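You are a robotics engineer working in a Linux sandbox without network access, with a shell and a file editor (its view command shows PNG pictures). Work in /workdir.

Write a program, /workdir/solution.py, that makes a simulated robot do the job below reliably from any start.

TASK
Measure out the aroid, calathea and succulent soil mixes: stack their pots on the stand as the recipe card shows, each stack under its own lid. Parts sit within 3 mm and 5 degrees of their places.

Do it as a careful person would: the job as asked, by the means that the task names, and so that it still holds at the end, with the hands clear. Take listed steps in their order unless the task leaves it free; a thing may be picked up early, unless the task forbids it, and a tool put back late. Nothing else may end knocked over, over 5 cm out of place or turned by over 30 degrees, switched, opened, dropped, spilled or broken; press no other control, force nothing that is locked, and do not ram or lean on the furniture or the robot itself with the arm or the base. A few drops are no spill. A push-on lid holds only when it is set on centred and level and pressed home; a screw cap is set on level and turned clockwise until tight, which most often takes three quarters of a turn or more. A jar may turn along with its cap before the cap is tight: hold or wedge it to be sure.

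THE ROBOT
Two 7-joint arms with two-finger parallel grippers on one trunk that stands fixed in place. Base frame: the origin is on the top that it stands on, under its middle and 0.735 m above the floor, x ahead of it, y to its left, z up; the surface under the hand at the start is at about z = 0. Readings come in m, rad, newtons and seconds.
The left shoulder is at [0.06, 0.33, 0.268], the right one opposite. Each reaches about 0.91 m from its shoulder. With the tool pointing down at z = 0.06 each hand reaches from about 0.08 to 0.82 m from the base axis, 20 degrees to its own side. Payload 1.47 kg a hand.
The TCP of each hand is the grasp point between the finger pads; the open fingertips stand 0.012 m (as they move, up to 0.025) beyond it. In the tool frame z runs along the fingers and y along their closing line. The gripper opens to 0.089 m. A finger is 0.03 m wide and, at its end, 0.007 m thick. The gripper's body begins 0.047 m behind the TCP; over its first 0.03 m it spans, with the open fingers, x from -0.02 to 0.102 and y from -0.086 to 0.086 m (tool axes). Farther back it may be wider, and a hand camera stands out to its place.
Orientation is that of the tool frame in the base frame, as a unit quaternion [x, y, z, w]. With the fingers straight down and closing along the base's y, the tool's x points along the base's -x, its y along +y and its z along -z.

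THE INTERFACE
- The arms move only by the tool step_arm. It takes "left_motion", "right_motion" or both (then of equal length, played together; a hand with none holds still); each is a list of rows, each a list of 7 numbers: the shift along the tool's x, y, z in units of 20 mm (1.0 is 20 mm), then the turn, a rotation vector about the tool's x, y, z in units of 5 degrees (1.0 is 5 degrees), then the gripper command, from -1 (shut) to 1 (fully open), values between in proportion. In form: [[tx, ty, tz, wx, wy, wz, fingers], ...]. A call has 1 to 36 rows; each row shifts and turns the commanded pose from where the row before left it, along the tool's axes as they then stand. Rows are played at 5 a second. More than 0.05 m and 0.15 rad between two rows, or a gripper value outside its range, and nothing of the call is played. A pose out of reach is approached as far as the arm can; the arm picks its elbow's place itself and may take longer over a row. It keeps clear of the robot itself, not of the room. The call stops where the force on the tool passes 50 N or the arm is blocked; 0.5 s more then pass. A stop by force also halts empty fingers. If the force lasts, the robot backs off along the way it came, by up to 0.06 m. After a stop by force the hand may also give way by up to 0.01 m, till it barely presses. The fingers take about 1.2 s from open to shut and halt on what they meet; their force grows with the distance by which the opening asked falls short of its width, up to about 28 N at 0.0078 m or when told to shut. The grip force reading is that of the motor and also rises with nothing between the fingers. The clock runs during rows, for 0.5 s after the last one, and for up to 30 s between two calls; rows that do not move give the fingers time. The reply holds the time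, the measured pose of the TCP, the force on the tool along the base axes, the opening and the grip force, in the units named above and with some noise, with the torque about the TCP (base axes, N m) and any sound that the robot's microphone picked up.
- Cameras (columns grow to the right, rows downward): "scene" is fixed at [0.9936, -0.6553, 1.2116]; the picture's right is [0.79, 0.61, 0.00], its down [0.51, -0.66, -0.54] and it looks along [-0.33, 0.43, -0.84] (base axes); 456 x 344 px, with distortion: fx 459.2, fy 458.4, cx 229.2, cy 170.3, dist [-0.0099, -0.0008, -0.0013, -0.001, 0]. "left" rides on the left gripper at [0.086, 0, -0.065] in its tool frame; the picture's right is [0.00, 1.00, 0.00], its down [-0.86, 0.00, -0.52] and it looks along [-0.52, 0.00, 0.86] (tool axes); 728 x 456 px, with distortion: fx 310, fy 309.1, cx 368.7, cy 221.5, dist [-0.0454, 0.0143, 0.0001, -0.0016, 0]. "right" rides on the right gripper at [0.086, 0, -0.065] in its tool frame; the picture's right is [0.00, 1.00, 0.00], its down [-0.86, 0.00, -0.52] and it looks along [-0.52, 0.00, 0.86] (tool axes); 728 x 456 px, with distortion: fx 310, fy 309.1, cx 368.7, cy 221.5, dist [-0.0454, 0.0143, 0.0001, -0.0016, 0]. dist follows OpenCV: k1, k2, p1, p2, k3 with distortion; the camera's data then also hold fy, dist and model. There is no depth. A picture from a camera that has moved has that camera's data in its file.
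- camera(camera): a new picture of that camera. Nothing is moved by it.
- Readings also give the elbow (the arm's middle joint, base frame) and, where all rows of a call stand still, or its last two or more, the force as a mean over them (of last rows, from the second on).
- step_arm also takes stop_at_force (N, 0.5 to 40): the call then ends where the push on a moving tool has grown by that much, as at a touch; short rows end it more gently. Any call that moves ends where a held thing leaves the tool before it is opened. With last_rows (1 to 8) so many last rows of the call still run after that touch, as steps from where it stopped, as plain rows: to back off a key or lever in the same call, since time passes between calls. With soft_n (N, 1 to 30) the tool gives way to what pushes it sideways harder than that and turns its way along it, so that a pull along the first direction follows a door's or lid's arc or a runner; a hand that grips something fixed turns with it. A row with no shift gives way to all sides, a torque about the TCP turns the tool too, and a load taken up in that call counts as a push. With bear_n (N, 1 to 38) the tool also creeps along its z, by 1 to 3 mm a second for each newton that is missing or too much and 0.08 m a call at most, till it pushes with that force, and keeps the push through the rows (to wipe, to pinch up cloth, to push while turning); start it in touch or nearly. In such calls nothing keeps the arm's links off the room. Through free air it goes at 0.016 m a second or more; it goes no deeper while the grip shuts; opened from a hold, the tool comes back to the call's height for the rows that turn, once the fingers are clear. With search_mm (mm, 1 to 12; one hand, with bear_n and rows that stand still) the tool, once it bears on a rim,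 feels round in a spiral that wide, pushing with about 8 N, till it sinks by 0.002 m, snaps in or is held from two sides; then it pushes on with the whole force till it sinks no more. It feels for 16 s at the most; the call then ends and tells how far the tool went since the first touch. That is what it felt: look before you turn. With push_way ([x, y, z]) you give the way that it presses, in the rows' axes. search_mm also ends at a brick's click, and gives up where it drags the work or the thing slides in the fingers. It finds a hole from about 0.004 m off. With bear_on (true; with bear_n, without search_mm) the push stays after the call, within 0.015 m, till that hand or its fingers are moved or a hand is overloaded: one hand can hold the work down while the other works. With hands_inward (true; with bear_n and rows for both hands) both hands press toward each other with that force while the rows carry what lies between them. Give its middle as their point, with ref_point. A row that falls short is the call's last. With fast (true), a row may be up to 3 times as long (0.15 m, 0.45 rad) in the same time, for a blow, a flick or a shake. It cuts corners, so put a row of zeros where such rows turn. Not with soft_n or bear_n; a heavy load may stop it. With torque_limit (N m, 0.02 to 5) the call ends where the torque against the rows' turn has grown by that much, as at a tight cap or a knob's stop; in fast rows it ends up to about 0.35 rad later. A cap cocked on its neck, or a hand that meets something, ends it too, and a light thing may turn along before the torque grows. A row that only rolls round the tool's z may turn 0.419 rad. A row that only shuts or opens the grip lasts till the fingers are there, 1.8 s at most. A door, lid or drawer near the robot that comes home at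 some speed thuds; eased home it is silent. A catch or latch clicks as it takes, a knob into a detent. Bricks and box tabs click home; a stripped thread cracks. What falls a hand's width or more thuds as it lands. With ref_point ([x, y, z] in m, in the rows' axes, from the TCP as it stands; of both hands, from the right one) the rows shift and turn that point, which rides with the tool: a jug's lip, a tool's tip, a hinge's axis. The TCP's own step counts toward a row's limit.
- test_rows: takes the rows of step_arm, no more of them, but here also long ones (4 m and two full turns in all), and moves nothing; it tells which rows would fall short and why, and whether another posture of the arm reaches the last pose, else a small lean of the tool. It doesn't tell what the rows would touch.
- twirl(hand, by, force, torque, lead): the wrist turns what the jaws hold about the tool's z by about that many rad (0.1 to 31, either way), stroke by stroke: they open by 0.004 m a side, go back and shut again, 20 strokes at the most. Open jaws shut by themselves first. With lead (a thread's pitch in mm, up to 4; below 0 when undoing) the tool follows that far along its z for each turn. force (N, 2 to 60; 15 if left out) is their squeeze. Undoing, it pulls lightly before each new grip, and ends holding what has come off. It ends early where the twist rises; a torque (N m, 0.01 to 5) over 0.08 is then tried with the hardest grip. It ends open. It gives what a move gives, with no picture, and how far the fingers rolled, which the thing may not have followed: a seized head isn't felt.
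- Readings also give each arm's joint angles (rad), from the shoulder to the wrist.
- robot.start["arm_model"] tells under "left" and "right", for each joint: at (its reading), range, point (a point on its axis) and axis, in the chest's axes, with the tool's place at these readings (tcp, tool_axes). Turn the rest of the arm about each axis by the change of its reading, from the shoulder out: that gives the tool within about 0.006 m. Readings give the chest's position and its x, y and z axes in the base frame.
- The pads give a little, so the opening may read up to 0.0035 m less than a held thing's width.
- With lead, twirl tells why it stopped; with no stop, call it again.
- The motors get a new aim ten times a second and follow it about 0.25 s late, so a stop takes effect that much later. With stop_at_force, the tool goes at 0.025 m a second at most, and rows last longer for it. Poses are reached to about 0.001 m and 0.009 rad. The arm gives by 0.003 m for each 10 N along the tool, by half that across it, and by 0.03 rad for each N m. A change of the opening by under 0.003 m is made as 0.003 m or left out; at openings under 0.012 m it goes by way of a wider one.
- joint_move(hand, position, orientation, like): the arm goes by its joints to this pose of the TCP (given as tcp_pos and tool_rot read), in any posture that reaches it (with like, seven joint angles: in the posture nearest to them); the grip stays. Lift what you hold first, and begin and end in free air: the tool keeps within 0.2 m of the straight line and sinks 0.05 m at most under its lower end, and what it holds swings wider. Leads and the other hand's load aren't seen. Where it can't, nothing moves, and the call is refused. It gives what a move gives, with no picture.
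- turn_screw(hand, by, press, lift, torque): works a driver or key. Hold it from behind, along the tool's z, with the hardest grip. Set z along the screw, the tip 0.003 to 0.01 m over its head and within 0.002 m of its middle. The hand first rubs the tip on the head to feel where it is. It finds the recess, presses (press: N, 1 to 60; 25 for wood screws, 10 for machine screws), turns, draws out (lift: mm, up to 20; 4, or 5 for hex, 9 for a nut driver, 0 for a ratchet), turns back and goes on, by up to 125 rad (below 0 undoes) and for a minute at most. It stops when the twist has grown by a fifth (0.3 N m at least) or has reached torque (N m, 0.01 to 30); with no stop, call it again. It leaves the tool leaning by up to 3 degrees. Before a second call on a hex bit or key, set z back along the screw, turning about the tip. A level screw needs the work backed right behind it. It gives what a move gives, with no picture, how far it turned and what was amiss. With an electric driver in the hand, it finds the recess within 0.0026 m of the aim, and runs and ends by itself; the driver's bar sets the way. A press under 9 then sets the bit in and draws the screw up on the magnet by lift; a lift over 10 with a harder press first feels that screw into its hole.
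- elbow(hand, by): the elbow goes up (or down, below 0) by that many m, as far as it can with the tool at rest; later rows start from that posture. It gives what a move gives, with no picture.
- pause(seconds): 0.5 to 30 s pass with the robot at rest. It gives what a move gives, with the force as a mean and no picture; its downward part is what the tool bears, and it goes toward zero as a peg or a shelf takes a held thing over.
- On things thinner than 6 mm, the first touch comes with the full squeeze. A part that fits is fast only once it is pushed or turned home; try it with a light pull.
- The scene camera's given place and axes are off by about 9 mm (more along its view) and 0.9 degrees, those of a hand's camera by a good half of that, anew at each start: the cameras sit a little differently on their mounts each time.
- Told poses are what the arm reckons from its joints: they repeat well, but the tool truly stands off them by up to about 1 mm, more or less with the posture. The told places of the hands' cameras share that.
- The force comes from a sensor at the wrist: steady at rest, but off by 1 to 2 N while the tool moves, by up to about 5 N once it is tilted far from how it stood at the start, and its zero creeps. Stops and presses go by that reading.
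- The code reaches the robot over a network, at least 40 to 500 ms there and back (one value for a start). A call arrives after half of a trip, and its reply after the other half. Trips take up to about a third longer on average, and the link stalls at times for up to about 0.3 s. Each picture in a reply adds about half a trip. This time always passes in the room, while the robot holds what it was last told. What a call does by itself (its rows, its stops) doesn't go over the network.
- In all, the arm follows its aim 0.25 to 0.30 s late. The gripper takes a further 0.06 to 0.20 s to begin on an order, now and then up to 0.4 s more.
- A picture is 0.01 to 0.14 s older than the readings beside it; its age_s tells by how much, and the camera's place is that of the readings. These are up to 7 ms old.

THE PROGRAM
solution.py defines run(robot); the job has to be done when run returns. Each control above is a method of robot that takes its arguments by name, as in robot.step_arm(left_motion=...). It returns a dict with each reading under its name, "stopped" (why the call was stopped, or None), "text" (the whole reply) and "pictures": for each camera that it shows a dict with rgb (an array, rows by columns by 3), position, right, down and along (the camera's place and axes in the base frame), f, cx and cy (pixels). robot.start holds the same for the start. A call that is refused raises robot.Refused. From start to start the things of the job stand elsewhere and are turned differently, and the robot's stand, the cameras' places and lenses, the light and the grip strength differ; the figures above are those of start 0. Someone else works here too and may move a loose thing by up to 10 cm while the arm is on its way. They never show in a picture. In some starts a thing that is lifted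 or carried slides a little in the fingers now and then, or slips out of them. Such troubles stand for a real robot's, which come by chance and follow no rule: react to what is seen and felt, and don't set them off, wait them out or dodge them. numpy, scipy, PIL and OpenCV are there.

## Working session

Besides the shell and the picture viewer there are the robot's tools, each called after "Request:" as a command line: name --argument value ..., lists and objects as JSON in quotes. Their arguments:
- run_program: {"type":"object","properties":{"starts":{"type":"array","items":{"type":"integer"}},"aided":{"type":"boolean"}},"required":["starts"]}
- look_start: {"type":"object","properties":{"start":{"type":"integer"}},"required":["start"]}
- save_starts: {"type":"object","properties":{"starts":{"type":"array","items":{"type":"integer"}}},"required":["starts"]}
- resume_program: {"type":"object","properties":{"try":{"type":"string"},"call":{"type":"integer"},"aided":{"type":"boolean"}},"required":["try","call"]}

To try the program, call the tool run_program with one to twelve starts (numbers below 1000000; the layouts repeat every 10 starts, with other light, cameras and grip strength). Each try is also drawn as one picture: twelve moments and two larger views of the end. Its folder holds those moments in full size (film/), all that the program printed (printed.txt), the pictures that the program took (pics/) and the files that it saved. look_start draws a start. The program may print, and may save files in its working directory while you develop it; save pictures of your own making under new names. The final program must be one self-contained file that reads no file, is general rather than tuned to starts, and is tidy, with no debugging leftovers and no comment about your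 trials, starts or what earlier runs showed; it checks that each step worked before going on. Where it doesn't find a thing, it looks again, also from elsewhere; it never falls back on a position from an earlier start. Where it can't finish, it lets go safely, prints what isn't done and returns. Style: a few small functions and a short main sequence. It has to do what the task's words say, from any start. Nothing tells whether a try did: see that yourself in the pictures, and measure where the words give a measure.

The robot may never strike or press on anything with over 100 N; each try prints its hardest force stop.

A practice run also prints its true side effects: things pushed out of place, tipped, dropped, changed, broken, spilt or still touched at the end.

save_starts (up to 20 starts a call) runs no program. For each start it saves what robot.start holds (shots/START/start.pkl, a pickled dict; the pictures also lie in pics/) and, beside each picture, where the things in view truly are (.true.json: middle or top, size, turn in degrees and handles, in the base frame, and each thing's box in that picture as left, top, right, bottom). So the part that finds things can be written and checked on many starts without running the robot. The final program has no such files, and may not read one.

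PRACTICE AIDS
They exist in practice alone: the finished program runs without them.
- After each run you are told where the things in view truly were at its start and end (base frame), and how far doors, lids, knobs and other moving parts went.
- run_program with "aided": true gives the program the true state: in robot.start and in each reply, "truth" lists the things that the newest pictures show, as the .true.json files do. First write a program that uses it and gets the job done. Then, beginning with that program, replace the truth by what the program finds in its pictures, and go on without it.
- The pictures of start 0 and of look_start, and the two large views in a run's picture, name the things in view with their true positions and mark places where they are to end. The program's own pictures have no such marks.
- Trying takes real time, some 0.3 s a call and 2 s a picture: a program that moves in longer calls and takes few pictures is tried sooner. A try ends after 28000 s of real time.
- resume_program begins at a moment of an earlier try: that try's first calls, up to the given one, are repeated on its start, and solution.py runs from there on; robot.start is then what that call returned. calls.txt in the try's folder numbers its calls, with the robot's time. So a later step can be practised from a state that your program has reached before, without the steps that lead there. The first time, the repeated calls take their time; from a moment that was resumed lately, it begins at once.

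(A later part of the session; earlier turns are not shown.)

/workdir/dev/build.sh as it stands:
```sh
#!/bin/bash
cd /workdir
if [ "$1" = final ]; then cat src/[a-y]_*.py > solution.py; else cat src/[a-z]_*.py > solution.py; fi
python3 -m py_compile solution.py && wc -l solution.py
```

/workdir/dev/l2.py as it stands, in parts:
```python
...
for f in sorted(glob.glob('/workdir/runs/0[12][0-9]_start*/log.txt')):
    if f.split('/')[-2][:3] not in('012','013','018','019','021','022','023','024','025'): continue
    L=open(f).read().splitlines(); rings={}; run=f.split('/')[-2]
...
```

Request:
run_program --starts '[127,120,104,109,116,125]' --aided true

```text
start 127: the program ran to its end; ended at 1091 s after 572 calls; force stops 0; side effects: none; picture: runs/022_start127/film.png
truly, at the start (base frame, m): coco coir pot middle [0.578, -0.29, 0.027], turned 90.0 degrees; orchid bark pot middle [0.355, 0.121, 0.027], turned -36.0 degrees; perlite pot middle [0.484, 0.21, 0.027], turned 164.0 degrees; orchid bark pot middle [0.606, -0.43, 0.027], turned -70.0 degrees; charcoal pot middle [0.624, 0.006, 0.027], turned 82.0 degrees; aroid lid middle [0.531, 0.296, 0.019], turned 177.0 degrees; coco coir pot middle [0.614, -0.17, 0.027], turned 97.0 degrees; coco coir pot middle [0.487, 0.124, 0.027], turned -81.0 degrees; orchid bark pot middle [0.33, -0.4, 0.027], turned 170.0 degrees; coco coir pot middle [0.411, 0.296, 0.027], turned 9.0 degrees; perlite pot middle [0.477, -0.381, 0.027], turned -9.0 degrees; calathea lid middle [0.598, -0.085, 0.019], turned -69.0 degrees; grit pot middle [0.622, 0.269, 0.027], turned 77.0 degrees; coco coir pot middle [0.588, 0.165, 0.027], turned 110.0 degrees; grit pot middle [0.507, -0.195, 0.027], turned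 -77.0 degrees; perlite pot middle [0.363, -0.282, 0.027], turned 117.0 degrees
truly, at the end (base frame, m): coco coir pot middle [0.401, -0.177, 0.051], turned 90.0 degrees; orchid bark pot middle [0.402, -0.085, 0.111], turned -112.0 degrees; perlite pot middle [0.402, 0.007, 0.141], turned 164.0 degrees; orchid bark pot middle [0.401, -0.177, 0.081], turned -70.0 degrees; charcoal pot middle [0.401, -0.178, 0.171], turned 82.0 degrees; aroid lid middle [0.401, -0.178, 0.193], turned 177.0 degrees; coco coir pot middle [0.402, -0.085, 0.051], turned 127.0 degrees; coco coir pot middle [0.401, 0.007, 0.081], turned -141.0 degrees; orchid bark pot middle [0.401, -0.178, 0.141], turned 170.0 degrees; coco coir pot middle [0.402, -0.085, 0.141], turned 9.0 degrees; perlite pot middle [0.401, -0.177, 0.111], turned -9.0 degrees; calathea lid middle [0.401, -0.085, 0.193], turned -69.0 degrees; grit pot middle [0.402, 0.007, 0.111], turned 77.0 degrees; coco coir pot middle [0.402, -0.085, 0.081], turned 110.0 degrees; grit pot middle [0.402, 0.007, 0.051], turned -78.0 degrees; perlite pot middle [0.401, -0.085, 0.171], turned -152.0 degrees
Setback: the bark was no longer in its place.
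The three stacks stand under their lids.

start 120: the program ran to its end; ended at 1043 s after 553 calls; force stops 0; side effects: none; picture: runs/022_start120/film.png
truly, at the start (base frame, m): coco coir pot middle [0.566, -0.177, 0.027], turned -103.0 degrees; orchid bark pot middle [0.529, 0.101, 0.027], turned -161.0 degrees; perlite pot middle [0.556, 0.446, 0.027], turned -2.0 degrees; orchid bark pot middle [0.561, -0.421, 0.027], turned 147.0 degrees; charcoal pot middle [0.624, 0.124, 0.027], turned -23.0 degrees; aroid lid middle [0.438, 0.31, 0.019], turned -87.0 degrees; coco coir pot middle [0.474, -0.215, 0.027], turned -104.0 degrees; coco coir pot middle [0.392, 0.424, 0.027], turned -96.0 degrees; orchid bark pot middle [0.343, -0.315, 0.027], turned -92.0 degrees; coco coir pot middle [0.474, 0.196, 0.027], turned 177.0 degrees; perlite pot middle [0.636, 0.042, 0.027], turned -20.0 degrees; calathea lid middle [0.566, 0.201, 0.019], turned 178.0 degrees; grit pot middle [0.358, 0.212, 0.027], turned -92.0 degrees; coco coir pot middle [0.32, 0.289, 0.025], turned 104.0 degrees; grit pot middle [0.538, -0.039, 0.027], turned 153.0 degrees; perlite pot middle [0.388, -0.19, 0.027], turned -59.0 degrees
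truly, at the end (base frame, m): coco coir pot middle [0.401, -0.077, 0.051], turned -103.0 degrees; orchid bark pot middle [0.402, -0.077, 0.081], turned -160.0 degrees; perlite pot middle [0.401, 0.015, 0.171], turned -2.0 degrees; orchid bark pot middle [0.402, 0.014, 0.111], turned 147.0 degrees; charcoal pot middle [0.401, -0.077, 0.171], turned 19.0 degrees; aroid lid middle [0.401, -0.077, 0.193], turned -87.0 degrees; coco coir pot middle [0.402, 0.015, 0.051], turned -134.0 degrees; coco coir pot middle [0.402, 0.014, 0.081], turned -96.0 degrees; orchid bark pot middle [0.401, -0.077, 0.141], turned -92.0 degrees; coco coir pot middle [0.401, 0.107, 0.081], turned 132.0 degrees; perlite pot middle [0.401, -0.078, 0.111], turned 26.0 degrees; calathea lid middle [0.401, 0.015, 0.193], turned 178.0 degrees; grit pot middle [0.401, 0.107, 0.111], turned 178.0 degrees; coco coir pot middle [0.402, 0.015, 0.141], turned 106.0 degrees; grit pot middle [0.401, 0.107, 0.051], turned 153.0 degrees; perlite pot middle [0.401, 0.107, 0.141], turned 30.0 degrees
Setback: the charcoal was no longer in its place.
The three stacks stand under their lids.

start 104: the program ran to its end; ended at 957 s after 529 calls; force stops 0; side effects: none; picture: runs/022_start104/film.png
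truly, at the start (base frame, m): coco coir pot middle [0.625, 0.037, 0.027], turned 111.0 degrees; orchid bark pot middle [0.484, 0.27, 0.027], turned 127.0 degrees; perlite pot middle [0.493, 0.395, 0.027], turned -56.0 degrees; orchid bark pot middle [0.616, -0.216, 0.027], turned 16.0 degrees; charcoal pot middle [0.627, 0.259, 0.027], turned -122.0 degrees; aroid lid middle [0.618, 0.354, 0.019], turned 150.0 degrees; coco coir pot middle [0.55, -0.361, 0.027], turned -10.0 degrees; coco coir pot middle [0.313, 0.341, 0.023], turned 31.0 degrees; orchid bark pot middle [0.315, -0.235, 0.024], turned 139.0 degrees; coco coir pot middle [0.369, 0.468, 0.027], turned 25.0 degrees; perlite pot middle [0.476, -0.18, 0.027], turned 156.0 degrees; calathea lid middle [0.505, 0.03, 0.019], turned -95.0 degrees; grit pot middle [0.585, 0.435, 0.027], turned 11.0 degrees; coco coir pot middle [0.388, 0.256, 0.027], turned -52.0 degrees; grit pot middle [0.636, -0.051, 0.027], turned 33.0 degrees; perlite pot middle [0.5, -0.268, 0.027], turned 159.0 degrees
truly, at the end (base frame, m): coco coir pot middle [0.402, -0.027, 0.051], turned 156.0 degrees; orchid bark pot middle [0.401, 0.065, 0.111], turned 97.0 degrees; perlite pot middle [0.402, 0.158, 0.141], turned -55.0 degrees; orchid bark pot middle [0.401, -0.026, 0.081], turned 16.0 degrees; charcoal pot middle [0.402, -0.027, 0.171], turned -122.0 degrees; aroid lid middle [0.401, -0.027, 0.193], turned 151.0 degrees; coco coir pot middle [0.402, 0.157, 0.081], turned -10.0 degrees; coco coir pot middle [0.402, 0.065, 0.051], turned 45.0 degrees; orchid bark pot middle [0.402, -0.027, 0.141], turned 140.0 degrees; coco coir pot middle [0.401, 0.065, 0.081], turned 25.0 degrees; perlite pot middle [0.401, -0.026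, 0.111], turned -174.0 degrees; calathea lid middle [0.401, 0.065, 0.193], turned -96.0 degrees; grit pot middle [0.402, 0.157, 0.111], turned 41.0 degrees; coco coir pot middle [0.401, 0.065, 0.141], turned -142.0 degrees; grit pot middle [0.402, 0.157, 0.051], turned 33.0 degrees; perlite pot middle [0.401, 0.065, 0.171], turned 159.0 degrees
The three stacks stand under their lids.

start 109: the program ran to its end; ended at 1350 s after 774 calls; force stops 0; side effects: none; picture: runs/022_start109/film.png
truly, at the start (base frame, m): coco coir pot middle [0.637, -0.066, 0.027], turned -14.0 degrees; orchid bark pot middle [0.504, 0.264, 0.027], turned -124.0 degrees; perlite pot middle [0.356, 0.407, 0.027], turned 166.0 degrees; orchid bark pot middle [0.601, -0.377, 0.027], turned -39.0 degrees; charcoal pot middle [0.613, 0.108, 0.027], turned 147.0 degrees; aroid lid middle [0.556, 0.465, 0.016], turned -56.0 degrees; coco coir pot middle [0.433, -0.412, 0.027], turned -95.0 degrees; coco coir pot middle [0.457, 0.398, 0.027], turned -178.0 degrees; orchid bark pot middle [0.368, -0.316, 0.027], turned -48.0 degrees; coco coir pot middle [0.364, 0.312, 0.027], turned 156.0 degrees; perlite pot middle [0.503, -0.287, 0.027], turned -62.0 degrees; calathea lid middle [0.55, -0.02, 0.019], turned 135.0 degrees; grit pot middle [0.593, 0.372, 0.027], turned -56.0 degrees; coco coir pot middle [0.597, 0.284, 0.027], turned -130.0 degrees; grit pot middle [0.513, -0.169, 0.027], turned -89.0 degrees; perlite pot middle [0.422, -0.183, 0.027], turned 36.0 degrees
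truly, at the end (base frame, m): coco coir pot middle [0.401, -0.076, 0.051], turned -13.0 degrees; orchid bark pot middle [0.402, 0.015, 0.111], turned -124.0 degrees; perlite pot middle [0.402, 0.108, 0.141], turned 164.0 degrees; orchid bark pot middle [0.401, -0.077, 0.081], turned -38.0 degrees; charcoal pot middle [0.402, -0.077, 0.171], turned 150.0 degrees; aroid lid middle [0.402, -0.076, 0.193], turned 33.0 degrees; coco coir pot middle [0.402, 0.015, 0.141], turned -95.0 degrees; coco coir pot middle [0.401, 0.107, 0.081], turned -178.0 degrees; orchid bark pot middle [0.402, -0.077, 0.141], turned -46.0 degrees; coco coir pot middle [0.402, 0.015, 0.081], turned -160.0 degrees; perlite pot middle [0.401, -0.077, 0.111], turned -63.0 degrees; calathea lid middle [0.401, 0.015, 0.193], turned 135.0 degrees; grit pot middle [0.401, 0.107, 0.051], turned -55.0 degrees; coco coir pot middle [0.401, 0.016, 0.051], turned 170.0 degrees; grit pot middle [0.401, 0.107, 0.111], turned -89.0 degrees; perlite pot middle [0.402, 0.015, 0.171], turned 126.0 degrees
Setback: stopped in row 5 (right hand): the held thing left the tool; the commanded pose is now the measured one.
Setback: stopped in row 8 (left hand): the held thing left the tool; the commanded pose is now the measured one.
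Setback: stopped in row 5 (left hand): the held thing left the tool; the commanded pose is now the measured one.
Setback: the perlite was not on its stack.
The three stacks stand under their lids.

start 116: the program ran to its end; ended at 989 s after 493 calls; force stops 0; side effects: none; picture: runs/022_start116/film.png
truly, at the start (base frame, m): coco coir pot middle [0.342, -0.197, 0.027], turned 82.0 degrees; orchid bark pot middle [0.358, 0.31, 0.027], turned -106.0 degrees; perlite pot middle [0.588, 0.532, 0.027], turned 65.0 degrees; orchid bark pot middle [0.439, -0.279, 0.027], turned 9.0 degrees; charcoal pot middle [0.635, 0.197, 0.027], turned -80.0 degrees; aroid lid middle [0.569, 0.4, 0.019], turned -15.0 degrees; coco coir pot middle [0.549, -0.206, 0.027], turned -158.0 degrees; coco coir pot middle [0.551, 0.237, 0.027], turned -15.0 degrees; orchid bark pot middle [0.344, -0.277, 0.027], turned -16.0 degrees; coco coir pot middle [0.381, 0.392, 0.027], turned 178.0 degrees; perlite pot middle [0.63, -0.179, 0.027], turned 68.0 degrees; calathea lid middle [0.531, 0.16, 0.019], turned 6.0 degrees; grit pot middle [0.481, 0.413, 0.027], turned -22.0 degrees; coco coir pot middle [0.629, 0.321, 0.027], turned 17.0 degrees; grit pot middle [0.521, 0.029, 0.027], turned -15.0 degrees; perlite pot middle [0.388, -0.09, 0.027], turned -59.0 degrees
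truly, at the end (base frame, m): coco coir pot middle [0.402, 0.023, 0.051], turned 127.0 degrees; orchid bark pot middle [0.401, 0.022, 0.141], turned 164.0 degrees; perlite pot middle [0.402, 0.207, 0.141], turned 64.0 degrees; orchid bark pot middle [0.402, 0.023, 0.081], turned 9.0 degrees; charcoal pot middle [0.402, 0.022, 0.171], turned -80.0 degrees; aroid lid middle [0.402, 0.022, 0.193], turned -15.0 degrees; coco coir pot middle [0.402, 0.115, 0.051], turned -157.0 degrees; coco coir pot middle [0.402, 0.206, 0.081], turned 60.0 degrees; orchid bark pot middle [0.402, 0.114, 0.111], turned -16.0 degrees; coco coir pot middle [0.402, 0.115, 0.141], turned 133.0 degrees; perlite pot middle [0.401, 0.023, 0.111], turned 68.0 degrees; calathea lid middle [0.401, 0.114, 0.193], turned 6.0 degrees; grit pot middle [0.402, 0.206, 0.051], turned -23.0 degrees; coco coir pot middle [0.402, 0.115, 0.081], turned 18.0 degrees; grit pot middle [0.402, 0.206, 0.111], turned -15.0 degrees; perlite pot middle [0.402, 0.115, 0.171], turned 16.0 degrees
The three stacks stand under their lids.

start 125: the program ran to its end; ended at 1030 s after 559 calls; force stops 0; side effects: none; picture: runs/022_start125/film.png
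truly, at the start (base frame, m): coco coir pot middle [0.435, -0.291, 0.027], turned -151.0 degrees; orchid bark pot middle [0.611, 0.083, 0.027], turned -167.0 degrees; perlite pot middle [0.555, 0.305, 0.027], turned 80.0 degrees; orchid bark pot middle [0.617, -0.248, 0.027], turned -12.0 degrees; charcoal pot middle [0.513, 0.092, 0.027], turned -141.0 degrees; aroid lid middle [0.45, 0.442, 0.019], turned -137.0 degrees; coco coir pot middle [0.339, -0.368, 0.027], turned 88.0 degrees; coco coir pot middle [0.338, 0.307, 0.027], turned 140.0 degrees; orchid bark pot middle [0.569, -0.368, 0.027], turned -129.0 degrees; coco coir pot middle [0.389, 0.22, 0.027], turned -109.0 degrees; perlite pot middle [0.483, -0.19, 0.027], turned -72.0 degrees; calathea lid middle [0.555, -0.004, 0.019], turned -168.0 degrees; grit pot middle [0.593, 0.392, 0.027], turned -78.0 degrees; coco coir pot middle [0.449, 0.341, 0.027], turned -50.0 degrees; grit pot middle [0.576, -0.129, 0.027], turned -64.0 degrees; perlite pot middle [0.318, -0.281, 0.024], turned -30.0 degrees
truly, at the end (base frame, m): coco coir pot middle [0.402, -0.077, 0.051], turned -152.0 degrees; orchid bark pot middle [0.402, -0.077, 0.081], turned -168.0 degrees; perlite pot middle [0.401, 0.108, 0.141], turned 81.0 degrees; orchid bark pot middle [0.401, 0.016, 0.111], turned -11.0 degrees; charcoal pot middle [0.402, -0.077, 0.171], turned -141.0 degrees; aroid lid middle [0.401, -0.077, 0.193], turned -137.0 degrees; coco coir pot middle [0.401, 0.015, 0.141], turned 133.0 degrees; coco coir pot middle [0.401, 0.015, 0.081], turned 88.0 degrees; orchid bark pot middle [0.401, -0.077, 0.141], turned -129.0 degrees; coco coir pot middle [0.402, 0.108, 0.081], turned 161.0 degrees; perlite pot middle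 [0.401, -0.077, 0.111], turned -43.0 degrees; calathea lid middle [0.401, 0.015, 0.193], turned -168.0 degrees; grit pot middle [0.402, 0.107, 0.051], turned -93.0 degrees; coco coir pot middle [0.401, 0.015, 0.051], turned -50.0 degrees; grit pot middle [0.401, 0.108, 0.111], turned -63.0 degrees; perlite pot middle [0.401, 0.015, 0.171], turned -29.0 degrees
Setback: stopped in row 12 (left hand): the held thing left the tool; the commanded pose is now the measured one.
The three stacks stand under their lids.
```

```bash
cd /workdir && sed "s/not in('012','013','018','019','021','022','023','024','025')/not in('022',)/" dev/l2.py | python3 - | cut -c1-150; cat dev/summ.sh; grep -H "END" runs/022*/log.txt | cut -c1-220; grep -h -B9 -A3 "not on its stack" runs/022_start109/log.txt | cut -c1-170 | head -30; for s in 127 120; do grep -h -B3 -m1 "no longer" runs/022_start$s/log.txt | cut -c1-150;  grep -h -A22 "no longer" runs/022_start$s/log.txt | grep "bark\|charcoal" | cut -c1-100; done
```

```text
102 feels Counter({1: 97, 3: 2, 12: 1, 4: 1, 5: 1})
('022_start104', 'left', 'coir', 1, np.int64(1), 165, 3, array([0., 0.]), array([0. , 0.4]))
('022_start109', 'left', 'coir', 1, np.int64(1), 240, 12, array([0., 0.]), array([-1.1,  1. ]))
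('022_start109', 'left', 'grit', 1, np.int64(2), 180, 4, array([0., 0.]), array([-0.7,  1.4]))
('022_start127', 'right', 'coir', 1, np.int64(0), -180, 5, array([0., 0.]), array([-1.4, -0.2]))
('022_start127', 'left', 'coir', 2, np.int64(2), 240, 3, array([0., 0.]), array([0.6, 0.6]))
left pot 1 7 err mean [-0.33  0.27] sd [0.53 0.65] max [1.1 1.4]
left pot 2 13 err mean [-0.18  0.04] sd [0.52 0.58] max [0.9 1.1]
left pot 3 8 err mean [ 0.02 -0.34] sd [0.53 0.37] max [1. 1.]
left pot 4 10 err mean [ 0.15 -0.15] sd [0.49 0.56] max [1.  1.1]
left pot 5 7 err mean [ 0.09 -0.33] sd [0.53 0.3 ] max [0.9 0.8]
left lid 6 9 err mean [-0.07 -0.23] sd [0.25 0.44] max [0.5 1.2]
right pot 1 11 err mean [-0.19  0.12] sd [0.63 0.16] max [1.4 0.4]
right pot 2 5 err mean [-0.06  0.3 ] sd [0.12 0.27] max [0.3 0.6]
right pot 3 10 err mean [-0.33  0.34] sd [0.38 0.64] max [1.1 1.2]
right pot 4 8 err mean [-0.24  0.12] sd [0.46 0.47] max [1.1 0.8]
right pot 5 5 err mean [0.32 0.26] sd [0.66 0.41] max [1.1 0.9]
right lid 5 6 err mean [0.03 0.33] sd [0.14 0.3 ] max [0.3 0.9]
within sd [0.47 0.44] bias mean [-0.1   0.06] sd [0.17 0.28] max [0.36 0.47]
#!/bin/bash
for d in /workdir/runs/$1_start*; do echo "== ${d##*_}" hops $(( $(grep -c "feel True" $d/log.txt) - $(grep -c "insert -> True" $d/log.txt) - $(grep -c " set_down" $d/log.txt) )) regrips $(grep -c " set_down" $d/log.txt) $(grep END $d/log.txt | sed 's/.*END j1min,-j1max,elbow x,-y,z//; s/array//g; s/[][{}(.]//g; s/  */ /g'); grep -h "SETBACK\|Trace\|Error" $d/log.txt | cut -c1-130; grep -h STOP $d/log.txt | awk '{print "     at",$(NF-3),$(NF-2),$(NF-1),$NF}'; done
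runs/022_start104/log.txt: 529   957 END j1min,-j1max,elbow x,-y,z {'left': array([  21., -156.,   -5.,  -47.,   43.]), 'right': array([  15., -147.,   -2.,  -43.,   43.])} cpu 130
runs/022_start109/log.txt: 774  1350 END j1min,-j1max,elbow x,-y,z {'left': array([  10., -172.,   -6.,  -45.,   44.]), 'right': array([  21., -145.,   -5.,  -49.,   43.])} cpu 240
runs/022_start116/log.txt: 493   989 END j1min,-j1max,elbow x,-y,z {'left': array([  13., -144.,   -4.,  -48.,   46.]), 'right': array([   4., -138.,   -2.,  -42.,   43.])} cpu 91
runs/022_start120/log.txt: 553  1043 END j1min,-j1max,elbow x,-y,z {'left': array([  10., -163.,   -5.,  -43.,   42.]), 'right': array([  20., -149.,   -5.,  -45.,   46.])} cpu 154
runs/022_start125/log.txt: 559  1030 END j1min,-j1max,elbow x,-y,z {'left': array([  10., -150.,   -5.,  -43.,   42.]), 'right': array([  19., -145.,   -5.,  -51.,   43.])} cpu 137
runs/022_start127/log.txt: 572  1091 END j1min,-j1max,elbow x,-y,z {'left': array([ -12., -137.,   -5.,  -42.,   42.]), 'right': array([  20., -150.,   -6.,  -49.,   46.])} cpu 135
 530   916       truth-held [ 0.1  0.5 -0. ] tilt 0
 530   916    see_held -> foot[ 0.4  1.2 31.4] pitch-0.0 s0.51
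 530   916 carry [510.  115.5 510.  107.6]
 533   920       truth-held [-0.4 -0.7  0.2] tilt 0
 533   920    see_held -> foot[ 0.2  1.  31.8] pitch-0.0 s0.53
 533   920 insert [401.5 106.5 123. ]
 534   922 STOP left stopped in row 5 (left hand): the held thing left the tool; the commanded pose is now the measured one [508.9 107.4 176.9] 0.0184
 534   922 SETBACK in insert stopped in row 5 (left hand): the held thing left the tool; the commanded pose is now the measured one pic 157
 537   926 check_stack 2
 541   931 SETBACK in check_stack the perlite was not on its stack pic 159
 581  1002    survey -> pic 173
        succulent top[ 515.6 -384.4   29. ] tilt0 s0.71
        aroid top[555.6 466.5  25.6] tilt18 s0.65
 217   420    check_stack -> n=2 coir top[402.4 -84.4  99. ] tilt0 s0.61 off [0.7 0.1]
 219   427 pick right bark top[ 606.2 -429.2   45. ] tilt0 s0.47 pic 71
 221   430    refit -> bark top[ 606.6 -429.6   45. ] tilt0 s0.43
 223   433 SETBACK in refit the bark was no longer in its place pic 73
 223   433 SETBACK in refit the bark was no longer in its place pic 73
 223   433 SETBACK in pick the bark was no longer in its place pic 73
        bark top[355.1 120.9  45. ] tilt0 s0.60
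        charcoal top[623.6   5.8  45. ] tilt0 s0.58
        bark top[ 330.8 -399.4   45. ] tilt0 s0.50
        bark top[ 550.7 -424.3   45. ] tilt0 s0.48
 261   509 pick right bark top[ 550.7 -424.3   45. ] tilt0 s0.48 pic 87
 263   537    refit -> bark top[ 551.  -424.5   45. ] tilt0 s0.47
 265   540    refit -> bark top[ 551.1 -424.5   45. ] tilt0 s0.48
 382   722 pick left charcoal top[623.  123.4  45. ] tilt0 s0.52 pic 118
 384   727    refit -> charcoal top[623.6 123.8  45. ] tilt0 s0.56
 386   729    refit -> charcoal top[623.6 123.8  45. ] tilt0 s0.29
 386   729 SETBACK in pick the charcoal was no longer in its place pic 120
 386   729 SETBACK in pick the charcoal was no longer in its place pic 120
        charcoal top[572.8 116.1  45. ] tilt0 s0.53
 424   805 pick left charcoal top[572.8 116.1  45. ] tilt0 s0.53 pic 134
 426   819    refit -> charcoal top[573.4 116.5  45. ] tilt0 s0.61
 428   821    refit -> charcoal top[573.6 116.5  45. ] tilt0 s0.56
 446   852    check_stack -> n=5 charcoal top[400.3 -77.3 189. ] tilt0 s0.47 off [-0.5  0.1]
```

```bash
cd /workdir && grep -m1 -A48 "pick left coir" runs/022_start109/log.txt | cut -c1-130; grep find_stand runs/022_start109/log.txt runs/019_start109/log.txt; grep -m1 -A22 "pick left grit" runs/022_start109/log.txt | cut -c1-130;  grep -m1 -A18 "pick left coir" runs/019_start109/log.txt | cut -c1-130
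```

```text
  94   194 pick left coir top[596.3 283.   45. ] tilt0 s0.58 pic 37
  96   197    refit -> coir top[597.2 283.   45. ] tilt0 s0.51
  98   199    refit -> coir top[597.5 283.4  45. ] tilt0 s0.59
 101   205    pick -> yaw 240 op 51.2 j1 0.59 held foot[ 1.8  0.  30.9] pitch-0.3 s0.51
 102   205       truth-held [ 0.9  1.1 -0. ] tilt 0
 102   205    see_held -> foot[ 2.7  1.6 30.9] pitch-0.3 s0.63
 102   205 carry [510.   35.5 510.   15.5]
 105   211       truth-held [ 1.2 -0.7  0. ] tilt 1
 105   211    see_held -> foot[ 3.2  1.3 30.8] pitch-0.3 s0.59
 105   211 insert [401.3  14.9  33. ]
 107   213       truth-held [ 0.7 -1.2 -1. ] tilt 0
 107   213    see_held -> foot[ 2.6  1.3 30.8] pitch-0.3 s0.61
 109   217    feel True tcp-goal [-0.4 -0.7 16.1] F [-0.5 -0.3  0.8] foot z 37.1
 111   218       truth-held [ 0.4 -0.5 -0.7] tilt 0
 111   218    see_held -> foot[ 2.4  1.2 31.2] pitch-0.3 s0.59
 113   222    feel True tcp-goal [-0.6 -0.2 17.2] F [-0.7  0.1  0.6] foot z 38.2
 115   222       truth-held [ 1.4 -1.4 -0.1] tilt 0
 115   222    see_held -> foot[ 2.9  1.3 31.1] pitch-0.3 s0.60
 120   229    feel True tcp-goal [-0.3 -1.1 16.8] F [-0.2 -0.4  0.6] foot z 37.8
 122   230       truth-held [ 0.4 -1.3 -0.4] tilt 0
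 122   230    see_held -> foot[ 2.7  1.3 30.9] pitch-0.3 s0.60
 127   236    feel True tcp-goal [ 0.9  0.1 17.6] F [-0.6 -0.3  1. ] foot z 38.6
 129   238       truth-held [ 1.1 -1.5 -0.8] tilt 0
 129   238    see_held -> foot[ 2.5  0.9 31.4] pitch-0.3 s0.59
 134   244    feel True tcp-goal [-0.6  0.3 16. ] F [ 0.  -0.5  0.4] foot z 37.0
 136   245       truth-held [ 0.5 -0.7  0.1] tilt 0
 136   245    see_held -> foot[ 2.5  1.6 31.3] pitch-0.3 s0.60
 138   249    feel True tcp-goal [-0.1 -0.  16.5] F [-0.3 -0.4  0.5] foot z 37.5
 140   250       truth-held [ 1.1 -1.3 -0.7] tilt 0
 140   250    see_held -> foot[ 2.5  1.2 31.4] pitch-0.3 s0.60
 143   254    feel True tcp-goal [-0.8  0.3 16.5] F [-0.5 -0.2  0.6] foot z 37.5
 145   255       truth-held [ 0.8 -0.8 -0.1] tilt 0
 145   255    see_held -> foot[ 2.5  1.2 31.3] pitch-0.3 s0.60
 147   259    feel True tcp-goal [ 0.5 -0.6 17.7] F [-0.1 -0.4  0.8] foot z 38.7
 149   260       truth-held [ 0.8 -0.7  0. ] tilt 0
 149   260    see_held -> foot[ 2.5  1.3 31.4] pitch-0.3 s0.60
 154   266    feel True tcp-goal [-0.5 -0.5 18. ] F [-0.1 -0.4  1. ] foot z 39.0
 156   267       truth-held [ 1.2 -1.2 -0. ] tilt 0
 156   267    see_held -> foot[ 2.9  1.3 31.1] pitch-0.3 s0.60
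 161   274    feel True tcp-goal [ 0.1  0.2 18. ] F [-0.3  0.1  1.1] foot z 39.0
 163   275       truth-held [ 0.6 -0.5 -0.4] tilt 0
 163   275    see_held -> foot[ 2.8  1.4 31. ] pitch-0.3 s0.61
 165   278    feel True tcp-goal [-0.6 -1.1 16.7] F [-0.5 -2.2  1.1] foot z 37.7
 167   280       truth-held [ 0.5 -0.5  0.1] tilt 0
 167   280    see_held -> foot[ 2.5  1.2 31.4] pitch-0.3 s0.59
 169   283    feel True tcp-goal [-0.1 -0.7 14.2] F [ 0.8 -1.  -0.2] foot z 35.2
 169   283    insert -> True
 171   287 check_stack 1
 175   291    check_stack -> n=1 coir top[400.4  16.5  69. ] tilt0 s0.66 off [-1.1  1. ]
runs/022_start109/log.txt:  32    58    find_stand -> ('left', array([ 2.4,  2.3, -3.1, -5.4, -2.4,  0.2]), array([401.4, -77. ,  36. , 401.3,  14.9,  36. , 401.5, 106.5,  37.7]))
runs/022_start109/log.txt:  68   121    find_stand -> ('right', array([-3.9,  0.1,  9.6, -4.8, -2.4, -4. ]), array([401.6, -76.6,  36. , 401.5,  15.5,  36. , 401.6, 107.6,  37.4]))
runs/019_start109/log.txt:  32    57    find_stand -> ('left', array([ 2.4,  2.3, -3.1, -5.4, -2.3,  0.2]), array([401.4, -77. ,  36. , 401.4,  14.9,  36. , 401.6, 106.5,  37.8]))
runs/019_start109/log.txt:  68   120    find_stand -> ('right', array([-3.7,  0.1,  9.7, -4.6, -3.4, -4.3]), array([401.6, -76.5,  36. , 401.5,  15.7,  36. , 401.7, 107.6,  37.7]))
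 177   296 pick left grit top[592.3 371.1  45. ] tilt0 s0.60 pic 55
 179   300    refit -> grit top[592.8 370.5  45. ] tilt0 s0.55
 181   302    refit -> grit top[592.9 370.7  45. ] tilt0 s0.50
 184   308    pick -> yaw 180 op 52.0 j1 0.52 held foot[ 0.   0.  31.3] pitch-0.2 s0.55
 185   308       truth-held [ 0.2  0.1 -0. ] tilt 0
 185   308    see_held -> foot[ 0.6  1.2 31.4] pitch-0.2 s0.59
 185   308 carry [570.  255.5 510.  107.6]
 188   314       truth-held [ 0.4 -0.5 -0.5] tilt 0
 188   314    see_held -> foot[ 0.6  1.3 31.4] pitch-0.2 s0.62
 188   314 insert [401.5 106.5  33. ]
 190   316       truth-held [-0.2 -1.1 -0.7] tilt 0
 190   316    see_held -> foot[ 0.3  1.1 31.6] pitch-0.2 s0.63
 195   323    feel True tcp-goal [ 0.   0.7 16.3] F [-0.5  0.2  1.1] foot z 37.3
 197   324       truth-held [-0.  -0.3 -0.7] tilt 0
 197   324    see_held -> foot[ 0.9  1.4 31.7] pitch-0.2 s0.62
 202   330    feel True tcp-goal [-0.5  0.2 17. ] F [-0.2 -0.2  0.9] foot z 38.0
 204   331       truth-held [-0.4 -1.1 -0.1] tilt 0
 204   331    see_held -> foot[ 0.3  1.2 31.6] pitch-0.2 s0.63
 209   338    feel True tcp-goal [-0.2 -0.2 16.8] F [-0.4 -0.7  0.3] foot z 37.8
 211   338       truth-held [-0.1 -0.4 -0.2] tilt 0
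 211   338    see_held -> foot[ 0.3  1.1 31.6] pitch-0.2 s0.63
 216   345    feel True tcp-goal [ 0.   0.5 15.4] F [-0.2 -1.1  0. ] foot z 36.4
 216   345    insert -> True
 120   222 pick left coir top[596.3 283.   45. ] tilt0 s0.59 pic 42
 122   225    refit -> coir top[597. 283.  45.] tilt0 s0.49
 124   228    refit -> coir top[597.4 283.4  45. ] tilt0 s0.57
 127   234    pick -> yaw 240 op 51.2 j1 0.59 held foot[-0.2  0.  30. ] pitch0.3 s0.50
 128   234    see_held -> foot[ 0.4  1.4 30.1] pitch0.3 s0.64
 128   234 carry [510.   35.7 510.   15.7]
 131   240    see_held -> foot[ 0.6  1.2 30.4] pitch0.3 s0.59
 131   240 insert [401.4  14.9  33. ]
 133   242    see_held -> foot[ 0.7  1.5 30.4] pitch0.3 s0.61
 135   245    feel True tcp-goal [-0.3  0.2 16.9] F [-0.4 -0.1  0.7] foot z 37.9
 137   246    see_held -> foot[ 0.3  1.4 30.7] pitch0.3 s0.61
 142   252    feel True tcp-goal [-0.6  0.5 17.8] F [-0.4 -0.3  0.7] foot z 38.8
 144   254    see_held -> foot[ 0.6  1.1 30.4] pitch0.3 s0.61
 147   258    feel True tcp-goal [-0.3 -0.3 17.4] F [-0.5 -0.3  1. ] foot z 38.4
 149   259    see_held -> foot[ 0.4  1.2 30.8] pitch0.3 s0.61
 152   263    feel True tcp-goal [-0.2 -0.1 15.4] F [-0.4 -0.6  0.5] foot z 36.4
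 152   263    insert -> True
 154   266 check_stack 1
 158   270    check_stack -> n=1 coir top[401.4  15.7  69. ] tilt0 s0.63 off [-0.1  0. ]
```

```bash
cd /workdir && rm -rf keep/src_022 && cp -r src keep/src_022 && dev/build.sh final && awk 'length>120' solution.py | wc -l; python3 -m pyflakes solution.py 2>&1 | head; grep -n "open(\|pickle\|truth\|import " solution.py; md5sum solution.py
```

```text
1054 solution.py
0
python3.13: No module named pyflakes
2:from dataclasses import dataclass, replace
3:from functools import cached_property
5:import cv2
6:import numpy as np
7:from scipy.optimize import least_squares, linear_sum_assignment
8:from scipy.spatial.transform import Rotation
970e57227d92b0561c956395cbd1cd2b  solution.py
```

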